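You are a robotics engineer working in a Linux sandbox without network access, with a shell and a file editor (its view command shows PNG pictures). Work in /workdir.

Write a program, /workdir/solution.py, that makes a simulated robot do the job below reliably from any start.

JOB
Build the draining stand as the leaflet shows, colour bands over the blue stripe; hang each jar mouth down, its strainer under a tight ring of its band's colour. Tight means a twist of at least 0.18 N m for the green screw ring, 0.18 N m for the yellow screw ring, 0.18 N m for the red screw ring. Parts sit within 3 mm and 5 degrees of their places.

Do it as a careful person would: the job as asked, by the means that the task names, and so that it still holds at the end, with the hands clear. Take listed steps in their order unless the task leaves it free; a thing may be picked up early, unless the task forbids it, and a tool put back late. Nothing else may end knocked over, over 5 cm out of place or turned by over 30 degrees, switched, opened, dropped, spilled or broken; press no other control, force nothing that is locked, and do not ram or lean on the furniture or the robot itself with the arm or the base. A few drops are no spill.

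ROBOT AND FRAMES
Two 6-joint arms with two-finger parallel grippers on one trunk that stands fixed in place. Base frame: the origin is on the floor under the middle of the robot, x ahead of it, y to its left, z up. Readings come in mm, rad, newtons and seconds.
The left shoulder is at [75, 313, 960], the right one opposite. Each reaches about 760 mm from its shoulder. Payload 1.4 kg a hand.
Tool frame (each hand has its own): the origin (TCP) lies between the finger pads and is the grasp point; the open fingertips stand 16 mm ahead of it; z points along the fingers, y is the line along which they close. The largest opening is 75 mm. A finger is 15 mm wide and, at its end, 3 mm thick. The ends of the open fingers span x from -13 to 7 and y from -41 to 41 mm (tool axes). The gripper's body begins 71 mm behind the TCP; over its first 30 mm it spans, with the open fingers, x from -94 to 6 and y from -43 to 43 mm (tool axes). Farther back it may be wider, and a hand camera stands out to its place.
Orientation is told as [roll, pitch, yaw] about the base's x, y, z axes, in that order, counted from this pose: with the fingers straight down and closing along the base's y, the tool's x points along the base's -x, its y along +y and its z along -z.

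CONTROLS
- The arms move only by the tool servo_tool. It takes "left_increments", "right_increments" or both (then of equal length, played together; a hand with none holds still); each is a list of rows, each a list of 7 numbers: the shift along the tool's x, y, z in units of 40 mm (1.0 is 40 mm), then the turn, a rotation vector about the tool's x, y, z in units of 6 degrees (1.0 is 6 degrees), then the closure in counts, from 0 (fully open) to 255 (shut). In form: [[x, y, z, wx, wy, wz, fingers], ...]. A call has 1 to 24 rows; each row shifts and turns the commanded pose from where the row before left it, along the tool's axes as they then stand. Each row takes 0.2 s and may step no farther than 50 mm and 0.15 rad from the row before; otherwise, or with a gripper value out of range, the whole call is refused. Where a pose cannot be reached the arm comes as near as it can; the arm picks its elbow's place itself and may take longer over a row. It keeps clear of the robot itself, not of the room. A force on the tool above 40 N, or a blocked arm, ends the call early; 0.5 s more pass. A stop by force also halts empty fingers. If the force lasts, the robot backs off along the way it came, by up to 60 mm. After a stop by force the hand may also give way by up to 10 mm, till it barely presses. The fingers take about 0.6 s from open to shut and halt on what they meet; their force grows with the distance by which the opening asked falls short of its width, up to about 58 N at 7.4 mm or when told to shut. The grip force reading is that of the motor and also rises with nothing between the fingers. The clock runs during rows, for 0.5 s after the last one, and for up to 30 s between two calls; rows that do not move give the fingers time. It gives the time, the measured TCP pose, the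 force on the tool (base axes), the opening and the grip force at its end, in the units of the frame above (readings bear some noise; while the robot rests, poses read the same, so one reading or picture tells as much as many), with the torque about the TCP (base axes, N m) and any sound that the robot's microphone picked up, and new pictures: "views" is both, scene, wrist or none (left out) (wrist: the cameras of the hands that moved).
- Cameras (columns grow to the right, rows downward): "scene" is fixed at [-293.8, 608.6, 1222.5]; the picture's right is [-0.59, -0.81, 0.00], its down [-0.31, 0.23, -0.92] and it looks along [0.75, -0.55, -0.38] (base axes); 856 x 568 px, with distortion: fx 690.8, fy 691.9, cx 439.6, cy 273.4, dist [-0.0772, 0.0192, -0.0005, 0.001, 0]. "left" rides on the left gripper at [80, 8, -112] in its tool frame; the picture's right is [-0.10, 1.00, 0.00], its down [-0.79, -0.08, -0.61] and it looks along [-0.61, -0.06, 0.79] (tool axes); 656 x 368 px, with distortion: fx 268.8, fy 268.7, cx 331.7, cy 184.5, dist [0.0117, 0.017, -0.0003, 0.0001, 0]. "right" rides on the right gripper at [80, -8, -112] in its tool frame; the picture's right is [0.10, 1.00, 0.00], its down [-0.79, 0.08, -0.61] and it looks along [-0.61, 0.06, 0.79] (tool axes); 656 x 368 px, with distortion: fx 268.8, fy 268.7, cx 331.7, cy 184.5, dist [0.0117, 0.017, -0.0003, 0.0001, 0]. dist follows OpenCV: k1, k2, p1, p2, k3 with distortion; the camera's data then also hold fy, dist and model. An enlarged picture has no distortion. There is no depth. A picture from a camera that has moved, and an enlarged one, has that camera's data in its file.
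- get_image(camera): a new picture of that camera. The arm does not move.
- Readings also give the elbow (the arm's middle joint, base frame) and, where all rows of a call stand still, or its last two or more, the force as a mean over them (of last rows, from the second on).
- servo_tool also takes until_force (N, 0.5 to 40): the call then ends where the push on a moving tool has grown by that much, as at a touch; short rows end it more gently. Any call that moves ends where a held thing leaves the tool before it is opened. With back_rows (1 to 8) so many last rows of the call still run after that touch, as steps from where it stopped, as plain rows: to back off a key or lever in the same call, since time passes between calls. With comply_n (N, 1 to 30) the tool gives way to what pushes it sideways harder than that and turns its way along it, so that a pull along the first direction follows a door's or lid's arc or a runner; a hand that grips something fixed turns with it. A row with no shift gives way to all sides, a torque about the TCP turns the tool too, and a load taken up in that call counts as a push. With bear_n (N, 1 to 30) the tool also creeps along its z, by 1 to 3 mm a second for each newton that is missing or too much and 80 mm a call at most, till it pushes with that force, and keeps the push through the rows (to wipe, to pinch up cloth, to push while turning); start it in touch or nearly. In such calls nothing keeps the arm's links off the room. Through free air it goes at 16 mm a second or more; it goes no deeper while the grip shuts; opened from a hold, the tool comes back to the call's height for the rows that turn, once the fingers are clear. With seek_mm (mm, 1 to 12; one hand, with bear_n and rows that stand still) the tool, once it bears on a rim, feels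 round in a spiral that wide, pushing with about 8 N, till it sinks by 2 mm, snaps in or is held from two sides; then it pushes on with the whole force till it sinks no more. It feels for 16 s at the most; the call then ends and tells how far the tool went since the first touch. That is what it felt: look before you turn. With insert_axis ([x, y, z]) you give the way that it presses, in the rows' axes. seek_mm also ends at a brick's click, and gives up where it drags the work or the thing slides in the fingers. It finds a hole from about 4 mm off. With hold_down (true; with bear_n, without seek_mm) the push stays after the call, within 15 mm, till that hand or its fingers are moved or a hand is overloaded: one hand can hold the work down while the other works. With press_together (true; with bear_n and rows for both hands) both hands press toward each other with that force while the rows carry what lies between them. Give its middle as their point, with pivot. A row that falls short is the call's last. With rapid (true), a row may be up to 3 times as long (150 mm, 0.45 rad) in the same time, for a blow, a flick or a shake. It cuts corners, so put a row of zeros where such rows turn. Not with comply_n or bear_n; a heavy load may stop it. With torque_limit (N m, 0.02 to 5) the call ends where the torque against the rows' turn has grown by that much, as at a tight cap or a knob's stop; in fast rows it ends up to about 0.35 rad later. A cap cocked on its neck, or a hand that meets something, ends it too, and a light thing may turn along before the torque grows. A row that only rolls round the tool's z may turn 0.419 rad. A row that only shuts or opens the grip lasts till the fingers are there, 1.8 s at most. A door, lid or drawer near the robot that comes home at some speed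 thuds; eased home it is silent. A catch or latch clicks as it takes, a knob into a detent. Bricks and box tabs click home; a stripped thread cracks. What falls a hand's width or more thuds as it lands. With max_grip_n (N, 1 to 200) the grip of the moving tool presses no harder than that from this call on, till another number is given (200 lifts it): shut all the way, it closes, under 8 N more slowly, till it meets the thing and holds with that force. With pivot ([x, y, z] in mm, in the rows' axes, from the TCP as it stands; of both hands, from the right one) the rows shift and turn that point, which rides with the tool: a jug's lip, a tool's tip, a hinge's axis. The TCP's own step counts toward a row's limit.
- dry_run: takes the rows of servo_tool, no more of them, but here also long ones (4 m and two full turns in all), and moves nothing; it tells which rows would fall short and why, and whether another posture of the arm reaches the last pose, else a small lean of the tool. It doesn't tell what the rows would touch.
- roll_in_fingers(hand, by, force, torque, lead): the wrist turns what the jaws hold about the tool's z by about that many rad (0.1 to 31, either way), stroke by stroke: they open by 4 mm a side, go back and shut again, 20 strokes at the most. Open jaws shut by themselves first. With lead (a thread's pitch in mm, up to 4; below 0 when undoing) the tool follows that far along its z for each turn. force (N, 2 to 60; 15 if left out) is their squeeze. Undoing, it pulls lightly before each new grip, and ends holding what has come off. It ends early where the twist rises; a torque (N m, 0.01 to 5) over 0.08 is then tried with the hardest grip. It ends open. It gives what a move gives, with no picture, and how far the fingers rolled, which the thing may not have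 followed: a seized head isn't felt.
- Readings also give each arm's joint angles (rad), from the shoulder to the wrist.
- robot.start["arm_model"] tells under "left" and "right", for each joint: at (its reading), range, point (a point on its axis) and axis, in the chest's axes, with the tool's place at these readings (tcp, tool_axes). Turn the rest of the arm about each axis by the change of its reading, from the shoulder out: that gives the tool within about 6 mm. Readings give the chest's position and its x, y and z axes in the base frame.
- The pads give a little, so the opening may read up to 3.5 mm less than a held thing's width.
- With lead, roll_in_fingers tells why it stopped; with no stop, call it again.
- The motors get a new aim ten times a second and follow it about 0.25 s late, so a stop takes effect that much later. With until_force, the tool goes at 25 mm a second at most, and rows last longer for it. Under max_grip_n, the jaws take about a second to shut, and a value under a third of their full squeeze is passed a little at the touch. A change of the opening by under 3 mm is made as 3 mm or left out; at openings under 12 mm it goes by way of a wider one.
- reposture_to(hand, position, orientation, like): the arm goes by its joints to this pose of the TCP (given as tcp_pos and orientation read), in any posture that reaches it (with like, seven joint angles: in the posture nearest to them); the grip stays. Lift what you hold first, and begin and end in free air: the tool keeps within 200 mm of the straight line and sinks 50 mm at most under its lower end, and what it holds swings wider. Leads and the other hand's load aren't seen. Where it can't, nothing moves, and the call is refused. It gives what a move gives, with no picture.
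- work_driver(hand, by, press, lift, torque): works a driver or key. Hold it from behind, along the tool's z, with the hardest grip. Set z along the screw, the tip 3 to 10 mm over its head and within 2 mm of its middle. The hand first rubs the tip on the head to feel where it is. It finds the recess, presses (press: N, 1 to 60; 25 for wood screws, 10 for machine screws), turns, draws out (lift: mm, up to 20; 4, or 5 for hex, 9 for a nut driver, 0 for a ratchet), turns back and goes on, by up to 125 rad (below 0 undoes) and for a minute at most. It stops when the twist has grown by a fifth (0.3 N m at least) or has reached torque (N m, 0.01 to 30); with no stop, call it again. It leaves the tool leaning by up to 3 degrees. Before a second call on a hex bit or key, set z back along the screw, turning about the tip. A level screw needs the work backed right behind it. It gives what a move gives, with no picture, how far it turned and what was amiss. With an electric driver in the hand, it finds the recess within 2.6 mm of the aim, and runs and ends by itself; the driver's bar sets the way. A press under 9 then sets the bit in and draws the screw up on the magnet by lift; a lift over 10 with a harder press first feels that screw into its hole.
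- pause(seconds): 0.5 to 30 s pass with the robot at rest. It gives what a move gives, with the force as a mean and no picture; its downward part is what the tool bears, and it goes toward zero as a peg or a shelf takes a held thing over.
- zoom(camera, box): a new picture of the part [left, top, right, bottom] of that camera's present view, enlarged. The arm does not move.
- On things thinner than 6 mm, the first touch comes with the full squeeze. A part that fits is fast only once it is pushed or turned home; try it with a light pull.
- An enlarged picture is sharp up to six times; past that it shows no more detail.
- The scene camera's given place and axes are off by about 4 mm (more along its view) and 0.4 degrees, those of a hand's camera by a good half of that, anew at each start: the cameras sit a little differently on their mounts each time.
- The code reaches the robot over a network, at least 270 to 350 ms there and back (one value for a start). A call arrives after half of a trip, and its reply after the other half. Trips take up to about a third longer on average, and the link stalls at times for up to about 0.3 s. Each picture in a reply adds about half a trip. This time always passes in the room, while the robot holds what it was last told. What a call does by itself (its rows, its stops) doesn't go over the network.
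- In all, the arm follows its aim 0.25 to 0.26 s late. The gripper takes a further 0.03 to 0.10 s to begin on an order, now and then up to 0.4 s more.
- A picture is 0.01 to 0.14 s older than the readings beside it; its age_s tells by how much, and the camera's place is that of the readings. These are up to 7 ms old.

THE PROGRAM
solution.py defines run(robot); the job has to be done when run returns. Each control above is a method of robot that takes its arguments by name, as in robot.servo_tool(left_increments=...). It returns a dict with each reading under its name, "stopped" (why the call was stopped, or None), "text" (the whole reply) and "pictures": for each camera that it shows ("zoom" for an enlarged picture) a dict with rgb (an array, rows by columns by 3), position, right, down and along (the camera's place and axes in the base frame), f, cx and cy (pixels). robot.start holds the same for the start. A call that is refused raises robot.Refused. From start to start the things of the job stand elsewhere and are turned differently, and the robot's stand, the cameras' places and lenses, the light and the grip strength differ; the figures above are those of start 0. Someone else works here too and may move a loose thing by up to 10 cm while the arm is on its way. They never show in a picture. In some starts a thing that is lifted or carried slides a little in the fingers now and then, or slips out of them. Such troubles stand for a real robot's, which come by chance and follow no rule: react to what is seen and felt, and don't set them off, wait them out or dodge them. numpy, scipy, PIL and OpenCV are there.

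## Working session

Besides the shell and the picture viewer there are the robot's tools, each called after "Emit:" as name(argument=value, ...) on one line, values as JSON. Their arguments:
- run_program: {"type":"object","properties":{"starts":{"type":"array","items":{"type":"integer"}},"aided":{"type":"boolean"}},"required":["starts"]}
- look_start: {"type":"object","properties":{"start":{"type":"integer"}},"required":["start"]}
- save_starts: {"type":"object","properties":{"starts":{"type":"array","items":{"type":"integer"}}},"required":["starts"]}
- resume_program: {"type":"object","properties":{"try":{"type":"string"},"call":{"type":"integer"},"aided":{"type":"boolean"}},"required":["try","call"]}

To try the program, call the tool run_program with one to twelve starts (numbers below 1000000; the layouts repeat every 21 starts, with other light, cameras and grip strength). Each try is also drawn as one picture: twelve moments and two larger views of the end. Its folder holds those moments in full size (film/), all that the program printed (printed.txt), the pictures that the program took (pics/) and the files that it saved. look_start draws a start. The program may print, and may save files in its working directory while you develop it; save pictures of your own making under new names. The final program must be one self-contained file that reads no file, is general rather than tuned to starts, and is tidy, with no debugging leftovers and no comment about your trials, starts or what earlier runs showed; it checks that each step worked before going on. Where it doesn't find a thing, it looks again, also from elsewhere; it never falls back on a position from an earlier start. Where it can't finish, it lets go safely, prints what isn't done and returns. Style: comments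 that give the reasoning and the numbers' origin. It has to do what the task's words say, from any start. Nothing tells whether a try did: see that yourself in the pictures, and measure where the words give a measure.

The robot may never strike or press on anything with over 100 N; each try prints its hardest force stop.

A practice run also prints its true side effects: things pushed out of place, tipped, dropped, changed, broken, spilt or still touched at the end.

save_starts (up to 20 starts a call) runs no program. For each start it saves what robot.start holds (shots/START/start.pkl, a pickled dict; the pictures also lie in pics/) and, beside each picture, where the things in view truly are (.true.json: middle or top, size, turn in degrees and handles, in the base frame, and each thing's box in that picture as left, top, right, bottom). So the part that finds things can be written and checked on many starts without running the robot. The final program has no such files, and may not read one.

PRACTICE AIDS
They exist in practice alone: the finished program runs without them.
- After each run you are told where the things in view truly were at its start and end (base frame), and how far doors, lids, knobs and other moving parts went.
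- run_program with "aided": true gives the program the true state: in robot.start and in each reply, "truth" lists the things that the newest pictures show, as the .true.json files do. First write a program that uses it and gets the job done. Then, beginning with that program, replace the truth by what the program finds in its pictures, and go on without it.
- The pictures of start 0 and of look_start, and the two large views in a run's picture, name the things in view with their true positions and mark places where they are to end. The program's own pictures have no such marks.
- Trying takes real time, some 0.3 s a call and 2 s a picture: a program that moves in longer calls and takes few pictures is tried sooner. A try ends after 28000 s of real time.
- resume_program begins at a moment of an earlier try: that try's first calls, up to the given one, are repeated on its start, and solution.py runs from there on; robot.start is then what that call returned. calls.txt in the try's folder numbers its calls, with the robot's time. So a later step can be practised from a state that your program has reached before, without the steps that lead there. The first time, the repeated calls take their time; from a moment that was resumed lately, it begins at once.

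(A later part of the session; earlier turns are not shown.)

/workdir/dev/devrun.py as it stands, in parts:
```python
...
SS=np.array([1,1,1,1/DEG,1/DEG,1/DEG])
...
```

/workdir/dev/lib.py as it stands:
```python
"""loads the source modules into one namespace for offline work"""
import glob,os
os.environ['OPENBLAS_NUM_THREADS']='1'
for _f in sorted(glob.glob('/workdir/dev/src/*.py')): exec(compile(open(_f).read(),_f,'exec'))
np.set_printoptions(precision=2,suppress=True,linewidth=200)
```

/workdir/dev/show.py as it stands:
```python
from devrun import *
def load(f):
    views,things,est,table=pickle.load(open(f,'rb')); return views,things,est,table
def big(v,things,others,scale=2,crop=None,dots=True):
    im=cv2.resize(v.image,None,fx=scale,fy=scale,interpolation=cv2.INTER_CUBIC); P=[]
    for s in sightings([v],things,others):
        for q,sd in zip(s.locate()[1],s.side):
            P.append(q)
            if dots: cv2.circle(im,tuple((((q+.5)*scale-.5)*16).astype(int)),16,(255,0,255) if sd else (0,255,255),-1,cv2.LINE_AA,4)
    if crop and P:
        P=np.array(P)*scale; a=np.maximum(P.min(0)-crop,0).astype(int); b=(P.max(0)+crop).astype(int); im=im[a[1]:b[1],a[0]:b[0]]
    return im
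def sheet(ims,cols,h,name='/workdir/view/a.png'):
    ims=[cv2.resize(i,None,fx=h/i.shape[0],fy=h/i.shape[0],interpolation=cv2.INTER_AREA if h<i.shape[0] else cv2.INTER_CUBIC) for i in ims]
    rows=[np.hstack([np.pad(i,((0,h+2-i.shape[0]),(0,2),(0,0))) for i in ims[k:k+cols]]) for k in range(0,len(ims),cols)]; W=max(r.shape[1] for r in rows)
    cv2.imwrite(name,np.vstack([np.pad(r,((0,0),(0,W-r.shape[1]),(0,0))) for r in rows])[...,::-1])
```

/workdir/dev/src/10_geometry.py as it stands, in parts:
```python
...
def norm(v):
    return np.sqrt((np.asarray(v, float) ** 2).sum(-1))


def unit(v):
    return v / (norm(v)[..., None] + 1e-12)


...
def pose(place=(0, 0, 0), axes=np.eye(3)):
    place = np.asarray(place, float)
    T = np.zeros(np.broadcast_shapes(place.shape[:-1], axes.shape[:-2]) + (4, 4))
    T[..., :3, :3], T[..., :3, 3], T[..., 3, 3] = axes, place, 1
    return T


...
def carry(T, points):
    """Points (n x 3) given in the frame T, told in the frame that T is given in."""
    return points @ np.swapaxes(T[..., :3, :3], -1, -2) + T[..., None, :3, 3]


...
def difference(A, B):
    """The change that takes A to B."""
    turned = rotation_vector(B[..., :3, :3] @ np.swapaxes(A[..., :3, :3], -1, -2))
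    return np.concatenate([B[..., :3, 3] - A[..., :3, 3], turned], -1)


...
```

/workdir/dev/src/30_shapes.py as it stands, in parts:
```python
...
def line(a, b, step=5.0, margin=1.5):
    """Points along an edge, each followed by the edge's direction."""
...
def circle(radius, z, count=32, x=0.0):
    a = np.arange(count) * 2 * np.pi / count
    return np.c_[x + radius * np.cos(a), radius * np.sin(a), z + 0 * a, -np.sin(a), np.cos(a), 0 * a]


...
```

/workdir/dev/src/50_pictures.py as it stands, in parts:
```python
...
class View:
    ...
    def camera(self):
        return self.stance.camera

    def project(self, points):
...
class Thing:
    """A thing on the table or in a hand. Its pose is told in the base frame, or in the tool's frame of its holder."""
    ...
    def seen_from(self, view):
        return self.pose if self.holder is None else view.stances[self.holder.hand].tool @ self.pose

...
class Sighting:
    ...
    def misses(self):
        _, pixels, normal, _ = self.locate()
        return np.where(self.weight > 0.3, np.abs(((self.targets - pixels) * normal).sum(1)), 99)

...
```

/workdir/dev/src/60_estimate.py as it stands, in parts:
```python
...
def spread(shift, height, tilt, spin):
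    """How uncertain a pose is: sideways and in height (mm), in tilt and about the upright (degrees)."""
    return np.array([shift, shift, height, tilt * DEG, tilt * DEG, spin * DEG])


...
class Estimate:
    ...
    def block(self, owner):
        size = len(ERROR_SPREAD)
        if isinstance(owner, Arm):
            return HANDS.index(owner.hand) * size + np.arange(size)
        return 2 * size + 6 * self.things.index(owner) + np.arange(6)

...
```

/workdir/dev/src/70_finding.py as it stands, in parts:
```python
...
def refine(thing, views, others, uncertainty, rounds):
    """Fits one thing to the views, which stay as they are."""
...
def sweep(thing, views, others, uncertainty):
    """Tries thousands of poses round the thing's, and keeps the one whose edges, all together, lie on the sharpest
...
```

Emit:
run_program(starts=[0,5,12])

```text
start 0: the program ran to its end; ended at 618 s after 420 calls; force stops 0; side effects: none; picture: runs/015_start0/film.png
truly, at the start (base frame, mm): drip dish middle [540.0, 90.0, 746.0], turned -90.0 degrees; holed bar middle [513.0, 490.0, 765.0], turned -2.0 degrees; stand leg middle [599.0, 377.0, 785.0], turned -92.0 degrees; stand leg middle [597.0, 317.0, 785.0], turned -92.0 degrees; sprouting jar middle [425.0, 72.0, 786.0], turned -129.0 degrees; mesh strainer middle [556.0, -284.0, 751.0], turned -175.0 degrees; sprouting jar middle [646.0, -256.0, 796.0], turned 46.0 degrees; mesh strainer middle [780.0, -371.0, 741.0], turned 47.0 degrees; sprouting jar middle [644.0, -43.0, 762.0], turned 4.0 degrees; mesh strainer middle [430.0, -221.0, 751.0], turned -97.0 degrees; green screw ring middle [341.0, 226.0, 743.0], turned -156.0 degrees; yellow screw ring middle [409.0, 383.0, 753.0],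 turned -92.0 degrees; red screw ring middle [499.0, 380.0, 753.0], turned -92.0 degrees; draining stand parts board middle [510.0, 410.0, 748.0], turned -92.0 degrees; draining stand parts board middle [508.0, -247.0, 740.0], turned -88.0 degrees
truly, at the end (base frame, mm): drip dish middle [540.0, 90.0, 746.0], turned -90.0 degrees; holed bar middle [513.0, 490.0, 765.0], turned -2.0 degrees; stand leg middle [599.0, 377.0, 785.0], turned -92.0 degrees; stand leg middle [597.0, 317.0, 785.0], turned -92.0 degrees; sprouting jar middle [425.0, 72.0, 786.0], turned -129.0 degrees; mesh strainer middle [556.0, -284.0, 751.0], turned -175.0 degrees; sprouting jar middle [646.0, -256.0, 796.0], turned 46.0 degrees; mesh strainer middle [780.0, -371.0, 741.0], turned 47.0 degrees; sprouting jar middle [644.0, -43.0, 762.0], turned 4.0 degrees; mesh strainer middle [430.0, -221.0, 751.0], turned -97.0 degrees; green screw ring middle [341.0, 226.0, 743.0], turned -156.0 degrees; yellow screw ring middle [409.0, 383.0, 753.0], turned -92.0 degrees; red screw ring middle [499.0, 380.0, 753.0], turned -92.0 degrees; draining stand parts board middle [508.0, -247.0, 740.0], turned -88.0 degrees; draining stand leaflet middle [858.0, 81.0, 868.0], turned -82.0 degrees; draining stand parts board middle [510.0, 410.0, 748.0], turned -92.0 degrees

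start 5: the program ran to its end; ended at 572 s after 420 calls; force stops 0; side effects: none; picture: runs/015_start5/film.png
truly, at the start (base frame, mm): drip dish middle [407.0, 94.0, 746.0], turned -81.0 degrees; holed bar middle [402.0, 501.0, 765.0], turned 0.0 degrees; stand leg middle [492.0, 391.0, 785.0], turned -90.0 degrees; stand leg middle [493.0, 331.0, 785.0], turned -90.0 degrees; sprouting jar middle [508.0, -36.0, 763.0], turned 173.0 degrees; mesh strainer middle [480.0, -245.0, 751.0], turned 1.0 degrees; sprouting jar middle [279.0, -20.0, 762.0], turned 177.0 degrees; mesh strainer middle [590.0, -200.0, 741.0], turned 72.0 degrees; sprouting jar middle [425.0, -344.0, 796.0], turned 95.0 degrees; mesh strainer middle [665.0, -276.0, 741.0], turned -61.0 degrees; green screw ring middle [309.0, 322.0, 753.0], turned -64.0 degrees; yellow screw ring middle [302.0, 391.0, 753.0], turned -90.0 degrees; red screw ring middle [392.0, 391.0, 753.0], turned -90.0 degrees; napkin middle [581.0, -493.0, 757.0], its own corners [[689.0, -496.0, 741.0], [591.0, -458.0, 735.0], [471.0, -468.0, 736.0], [561.0, -552.0, 736.0]], 16% lying open; draining stand parts board middle [394.0, -232.0, 740.0], turned -94.0 degrees; draining stand parts board middle [402.0, 421.0, 748.0], turned -90.0 degrees
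truly, at the end (base frame, mm): drip dish middle [407.0, 94.0, 746.0], turned -81.0 degrees; holed bar middle [402.0, 501.0, 765.0], turned 0.0 degrees; stand leg middle [492.0, 391.0, 785.0], turned -90.0 degrees; stand leg middle [493.0, 331.0, 785.0], turned -90.0 degrees; sprouting jar middle [508.0, -36.0, 763.0], turned 173.0 degrees; mesh strainer middle [480.0, -245.0, 751.0], turned 1.0 degrees; sprouting jar middle [279.0, -20.0, 762.0], turned 177.0 degrees; mesh strainer middle [590.0, -200.0, 741.0], turned 72.0 degrees; sprouting jar middle [425.0, -344.0, 796.0], turned 95.0 degrees; mesh strainer middle [665.0, -276.0, 741.0], turned -61.0 degrees; green screw ring middle [309.0, 322.0, 753.0], turned -64.0 degrees; yellow screw ring middle [302.0, 391.0, 753.0], turned -90.0 degrees; red screw ring middle [392.0, 391.0, 753.0], turned -90.0 degrees; draining stand leaflet middle [744.0, 72.0, 868.0], turned -84.0 degrees; draining stand parts board middle [394.0, -232.0, 740.0], turned -94.0 degrees; draining stand parts board middle [402.0, 421.0, 748.0], turned -90.0 degrees

start 12: the program ran to its end; ended at 580 s after 420 calls; force stops 0; side effects: none; picture: runs/015_start12/film.png
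truly, at the start (base frame, mm): drip dish middle [454.0, 142.0, 746.0], turned -82.0 degrees; holed bar middle [464.0, 542.0, 765.0], turned 2.0 degrees; stand leg middle [558.0, 436.0, 785.0], turned -88.0 degrees; stand leg middle [561.0, 376.0, 785.0], turned -88.0 degrees; sprouting jar middle [640.0, -217.0, 786.0], turned 10.0 degrees; mesh strainer middle [548.0, -169.0, 751.0], turned 87.0 degrees; sprouting jar middle [413.0, -382.0, 762.0], turned -9.0 degrees; mesh strainer middle [657.0, -361.0, 741.0], turned -99.0 degrees; sprouting jar middle [546.0, -75.0, 796.0], turned 52.0 degrees; mesh strainer middle [302.0, -143.0, 749.0], turned 155.0 degrees; green screw ring middle [330.0, 332.0, 751.0], turned 28.0 degrees; yellow screw ring middle [368.0, 428.0, 753.0], turned -88.0 degrees; red screw ring middle [458.0, 432.0, 753.0], turned -88.0 degrees; draining stand parts board middle [467.0, 462.0, 748.0], turned -88.0 degrees; draining stand parts board middle [457.0, -170.0, 740.0], turned -91.0 degrees; napkin middle [631.0, -443.0, 757.0], its own corners [[739.0, -446.0, 741.0], [641.0, -408.0, 735.0], [521.0, -418.0, 736.0], [611.0, -502.0, 736.0]], 16% lying open
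truly, at the end (base frame, mm): drip dish middle [454.0, 142.0, 746.0], turned -82.0 degrees; holed bar middle [464.0, 542.0, 765.0], turned 2.0 degrees; stand leg middle [558.0, 436.0, 785.0], turned -88.0 degrees; stand leg middle [561.0, 376.0, 785.0], turned -88.0 degrees; sprouting jar middle [640.0, -217.0, 786.0], turned 10.0 degrees; mesh strainer middle [548.0, -169.0, 751.0], turned 87.0 degrees; sprouting jar middle [413.0, -382.0, 762.0], turned -9.0 degrees; mesh strainer middle [657.0, -361.0, 741.0], turned -99.0 degrees; sprouting jar middle [546.0, -75.0, 796.0], turned 52.0 degrees; mesh strainer middle [302.0, -143.0, 749.0], turned 155.0 degrees; green screw ring middle [330.0, 332.0, 751.0], turned 28.0 degrees; yellow screw ring middle [368.0, 428.0, 753.0], turned -88.0 degrees; red screw ring middle [458.0, 432.0, 753.0], turned -88.0 degrees; draining stand leaflet middle [737.0, 155.0, 868.0], turned -90.0 degrees; draining stand parts board middle [457.0, -170.0, 740.0], turned -91.0 degrees; napkin middle [631.0, -443.0, 757.0], its own corners [[739.0, -446.0, 741.0], [641.0, -408.0, 735.0], [521.0, -418.0, 736.0], [611.0, -502.0, 736.0]], 16% lying open
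```

```bash
cd /workdir/dev && python - <<'E'
from lib import *
import pickle,glob
log=sum([pickle.load(open(f,'rb')) for f in glob.glob('/workdir/runs/015*/laws.pkl')],[])
for law in range(5):
    E=np.array([e for l,e in log if l==law]); lat=norm(E[...,:2])
    print(law,len(E),'lat rms',np.sqrt((lat**2).mean(0)),'P(<.8 by k)',(np.minimum.accumulate(lat[:,:5],1)<.8).mean(0),'z',np.sqrt((E[...,2]**2).mean(0))[[0,4]],'rot',np.sqrt((E[...,3:]**2).sum(-1).mean(0))[[0,4]]/DEG,'creep',np.sqrt((norm(E[:,5,:2]-E[:,4,:2])**2).mean()).round(2))
E
```

```text
0 72 lat rms [1.93 1.07 0.96 0.92 0.9  0.84] P(<.8 by k) [0.12 0.47 0.72 0.83 0.9 ] z [4.5  1.93] rot [0.61 0.32] creep 0.27
1 72 lat rms [1.64 0.9  0.87 0.94 0.75 0.72] P(<.8 by k) [0.15 0.58 0.75 0.88 0.97] z [3.68 1.69] rot [0.5  0.27] creep 0.29
2 72 lat rms [1.42 1.13 1.01 1.06 0.98 0.94] P(<.8 by k) [0.21 0.43 0.54 0.62 0.67] z [2.07 2.18] rot [0.34 0.29] creep 0.26
3 72 lat rms [1.52 1.04 0.76 0.7  0.76 0.72] P(<.8 by k) [0.21 0.5  0.76 0.92 0.96] z [3.07 1.78] rot [0.39 0.28] creep 0.25
4 72 lat rms [1.6  0.95 0.94 0.89 0.85 0.83] P(<.8 by k) [0.22 0.61 0.79 0.94 0.96] z [3.55 6.62] rot [0.47 0.31] creep 0.32
```

```bash
cd /workdir/dev && python - <<'E'
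from show import *
ims=[]
for n in ('m0275','m0285'):
    views,things,est,_=load(f'/workdir/runs/013_start0/{n}.pkl')
    for v in views:
        ims.append(big(v,things,est.things,2,20))
        for thing in things:
            t=Thing(thing.kind,thing.pose,thing.colour,thing.holder); others=[o for o in est.things if o is not thing]
            sweep(t,[v],others,spread(2,2,.3,.3)); seen=refine(t,[v],others,spread(1,1,.5,.5),[(1,False)]*2)
            print(n,v.stance.arm.hand,t.kind,(difference(thing.seen_from(v),t.seen_from(v))*SS).round(1),'%.2f'%np.mean(seen[0].misses()<seen[0].reach/2.5),'dir',unit(t.seen_from(v)[:3,3]-v.camera[:3,3]),norm(t.seen_from(v)[:3,3]-v.camera[:3,3]).round())
    print(things[0].pose[:3,3],things[0].pose[:3,2], (views[0].stance.angles/DEG))
sheet(ims,2,400)
E
sed -n '/^# \[275/,/^# \[303/p' /workdir/runs/013_start0/trace.txt | cut -c1-170
```

```text
m0275 right strainer [ 0.2 -0.2 -0.5 -0.  -0.2 -0.2] 0.87 dir [ 0.29 -0.39 -0.87] 152.0
m0275 right jar [ 0.6  0.2 -1.7  0.5 -0.2  0.1] 0.73 dir [ 0.19 -0.23 -0.95] 254.0
m0275 left strainer [-0.1  2.   0.5  0.4  0.2  0.1] 0.95 dir [ 0.22 -0.91 -0.36] 219.0
m0275 left jar [ 0.1 -1.3  0.   0.2  0.1  0.1] 0.71 dir [ 0.19 -0.72 -0.67] 281.0
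[ 3.11 -0.04 17.09] [ 0.02 -0.   -1.  ] [28.19 27.63 86.44 68.47 -2.33 87.62]
m0285 right strainer [-0.1  0.2  0.6  0.  -0.   0.1] 0.90 dir [ 0.3  -0.38 -0.87] 151.0
m0285 right jar [ 1.2 -1.6 -0.8  0.1 -0.  -0.2] 0.70 dir [ 0.2  -0.27 -0.94] 220.0
m0285 left strainer [-0.5  1.9 -0.9  0.  -0.2  0.2] 0.96 dir [ 0.23 -0.84 -0.49] 236.0
m0285 left jar [ 0.2 -1.6 -0.3  0.2 -0.   0.2] 0.70 dir [ 0.19 -0.72 -0.67] 281.0
[ 3.08 -0.06 17.1 ] [ 0.02 -0.   -1.  ] [27.7  29.89 91.37 60.63 -2.8  87.26]
# [275 464s] measure r:strainer 68 85% r:jar 227 53% l:strainer 79 65% l:jar 238 48% wob [-0.1 -0.  -0.3 -0.  -0.  -0. ] [ 0.1  0.  -0.1  0.   0.   0. ]
# [275 464s] off [  2.7   0.1 -62.5   0.4  -0.   -0.4]
276 467s servo_tool r rows 4 sum [-4.1  4.8 40.4 -0.1  0.4  0.5] grip 255 -> p [372.6, -76.1, 875.7] w 36.8 f [0.0, -0.2, 0.8] t [-0.04, 0.02, -0.01] 
277 468s servo_tool r rows 1 sum [-0.9 -0.8  2.5  0.2 -0.  -0.4] grip 255 -> p [372.9, -77.4, 872.8] w 36.8 f [0.5, -0.2, 0.3] t [-0.01, 0.04, 0.01] 
278 469s servo_tool r rows 1 sum [ 2.3  0.  -1.6  0.2 -0.1 -0.7] grip 255 -> p [371.3, -77.3, 872.2] w 36.8 f [1.4, 0.1, -0.2] t [0.0, 0.01, -0.01] 
279 470s servo_tool r rows 1 sum [ 0.5  1.7 -2.7 -0.9 -0.4  0.7] grip 255 -> p [372.0, -75.1, 872.7] w 36.8 f [2.0, 1.3, -0.6] t [-0.01, 0.03, -0.02] 
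280 472s servo_tool r rows 1 sum [-1.8 -0.9 -0.9  0.   0.6 -0.3] grip 255 -> p [373.3, -75.6, 873.5] w 36.8 f [3.9, 2.0, -0.1] t [-0.06, 0.01, -0.03] 
281 473s servo_tool r rows 1 sum [-0.8 -1.9  0.9  0.7 -0.2  0.4] grip 255 -> p [371.3, -77.4, 872.8] w 36.8 f [-0.2, 0.2, 1.0] t [0.0, 0.02, -0.01] 
282 474s servo_tool r rows 1 sum [ 0.5  2.4 -0.9 -0.7  0.2 -0.5] grip 255 -> p [373.9, -76.8, 875.5] w 36.8 f [2.7, 2.3, -1.2] t [-0.04, 0.0, -0.04] 
# [285 475s] measure r:strainer 70 87% r:jar 181 55% l:strainer 77 27% l:jar 230 47% wob [-0.2 -0.1 -0.  -0.   0.   0. ] [ 0.2  0.  -0.2  0.   0.   0. ]
# [285 475s] off [ -1.8   0.3 -27.3  -0.3   0.2  -0.3]
286 478s servo_tool r rows 2 sum [ 1.1 -2.2 15.2  0.8 -0.3  0.6] grip 255 -> p [371.7, -76.1, 862.0] w 36.8 f [0.7, -0.6, 0.7] t [0.01, 0.04, 0.0] 
287 479s servo_tool r rows 1 sum [ 0.3  0.8 -2.4  0.1  0.1 -0.6] grip 255 -> p [370.8, -76.7, 862.3] w 36.8 f [-1.9, -0.9, -0.4] t [-0.05, -0.01, -0.02] 
288 480s servo_tool r rows 1 sum [ 0.4  3.6 -3.3 -1.2 -0.1  0.2] grip 255 -> p [372.7, -74.2, 863.2] w 36.8 f [0.7, 0.5, -0.2] t [-0.04, -0.01, -0.01] 
289 481s servo_tool r rows 1 sum [-3.  -2.7  0.6  0.3  0.1  0. ] grip 255 -> p [373.6, -76.2, 863.1] w 36.8 f [1.1, 1.4, -0.1] t [-0.01, 0.04, -0.01] 
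290 482s servo_tool r rows 1 sum [ 0.6 -1.7  0.1  0.4  0.2  0.3] grip 255 -> p [371.9, -77.5, 863.1] w 36.8 f [1.1, 0.6, -0.7] t [-0.01, 0.03, -0.03] 
291 483s servo_tool r rows 1 sum [ 1.6  2.4  1.2 -0.   0.2  0.2] grip 255 -> p [372.0, -76.2, 864.3] w 36.8 f [-3.0, -1.8, -0.4] t [0.0, 0.02, 0.01] 
292 484s servo_tool r rows 1 sum [-0.3 -0.1  2.4 -0.2 -0.5 -0.8] grip 255 -> p [373.3, -75.4, 862.8] w 36.8 f [0.0, -0.4, 0.2] t [0.03, 0.04, 0.01] 
293 486s servo_tool r rows 2 sum [-0.2 -1.2  6.3  0.4  0.7  0.4] grip 255 -> p [372.3, -75.8, 857.8] w 36.8 f [0.0, 0.6, 0.0] t [0.0, 0.0, -0.01] 
294 487s servo_tool r rows 2 sum [-1.3  0.5  6.2  0.3 -0.6  0.3] grip 255 -> p [372.4, -75.8, 853.4] w 36.8 f [-0.1, -0.7, 2.1] t [-0.02, -0.07, 0.04] 
295 488s servo_tool r rows 2 sum [-0.2  0.1  5.5  0.   0.  -0. ] grip 255 -> p [372.5, -75.4, 853.3] w 36.8 f [-0.6, -1.1, 5.4] t [-0.02, -0.02, 0.05] 
296 490s servo_tool r rows 2 sum [-0.2  0.1  5.4  0.  -0.  -0. ] grip 255 -> p [372.2, -75.0, 853.2] w 36.8 f [1.1, 0.0, 6.6] t [-0.06, -0.02, 0.02] 
# [296 490s] short 5.385293505774939
297 491s servo_tool r rows 2 sum [  2.3   0.1 -16.1  -0.9   0.4  -0.2] grip 255 -> p [371.8, -75.0, 853.8] w 36.8 f [1.0, 0.4, 0.8] t [0.0, 0.0, -0.02] 
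298 492s servo_tool r rows 1 sum [0. 0. 0. 0. 0. 0.] grip 92 -> p [371.9, -75.4, 853.4] w 47.9 f [1.11, 0.46, -0.76] t [0.0, 0.03, 0.0] 
299 494s servo_tool r rows 3 sum [  0.8   0.8 -16.4  -0.5  -0.   -0. ] grip 92 -> p [372.3, -75.5, 865.4] w 47.9 f [0.3, 1.0, -1.2] t [0.02, -0.03, 0.03] 
300 496s servo_tool r rows 5 sum [  2.6  -1.9 -52.9  -0.    0.   -0. ] grip 92 -> p [370.9, -76.4, 919.5] w 47.9 f [-0.6, 0.2, -0.8] t [-0.01, -0.07, 0.0] 
# [303 497s] recognise strainer [374. -75. 833.] merit 0.81 [-0.5  0.1  1.6 -1.2 -0.3 -0.8]
```

View /workdir/view/a.png

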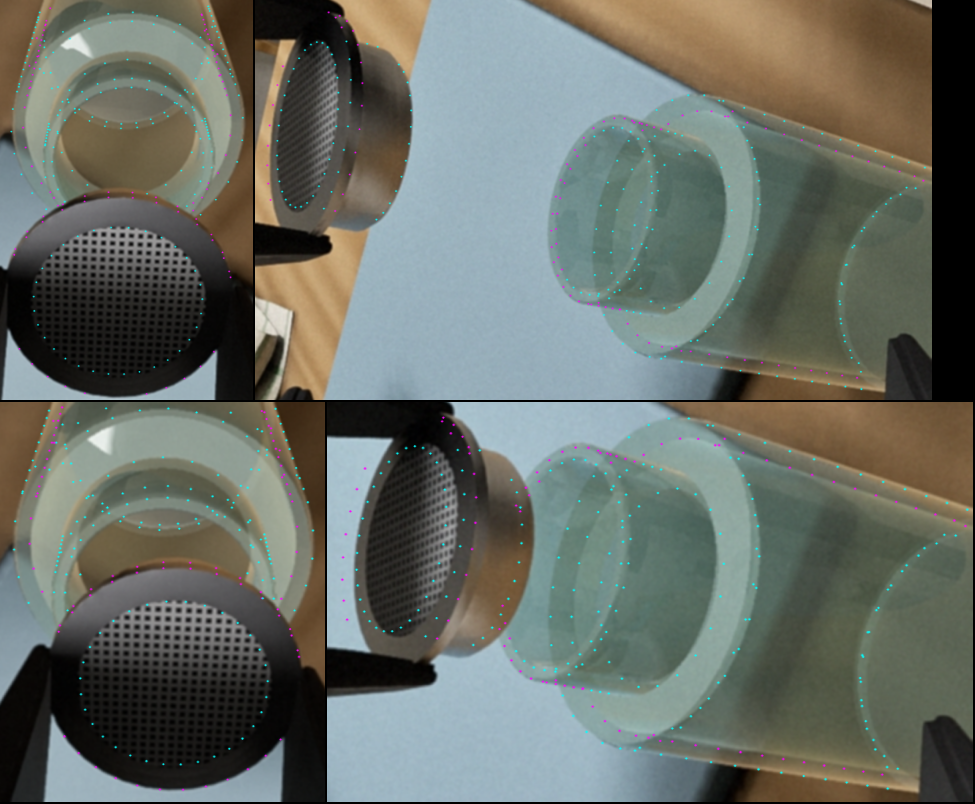

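```bash
cd /workdir/dev && python - <<'E'
from show import *
ims=[]
for n,h in (('013_start0/m0306',0),('013_start0/m0306',1),('012_start0/m0193',0)):
    pass
views,things,est,_=load('/workdir/runs/013_start0/r0303str.pkl')
for v in views:
    a=v.stance.arm; b=est.block(a); print(a.hand,a.errors[MOUNT]*SS,np.sqrt(np.diag(est.covariance)[b][MOUNT])*SS,v.stance.width)
    im=cv2.resize(np.clip((v.image/255.)**.55*255,0,255).astype(np.uint8),None,fx=4,fy=4,interpolation=cv2.INTER_CUBIC); w=v.stance.width/2
    for s in (-1,1):
        P=np.vstack([line((7,s*w,16),(7,s*w,-40),3,0),line((7,s*(w+3),16),(7,s*(w+3.5),2),3,0),line((7,s*w,16),(-2,s*w,16),3,0)])[:,:3]
        for q in v.project(carry(v.stance.tool,P)): cv2.circle(im,tuple((((q+.5)*4-.5)*16).astype(int)),20,(255,0,0),-1,cv2.LINE_AA,4)
    ims.append(im[4*150:4*330,4*180:4*490])
sheet(ims,1,560)
E
```

```text
right [-0.05  2.47 -1.48 -0.22  0.09  0.04] [0.49 0.36 0.37 0.04 0.14 0.18] 47.9
left [ 0.33 -1.73 -3.09 -0.34 -0.06  0.14] [0.38 0.34 0.29 0.04 0.12 0.15] 74.5
```

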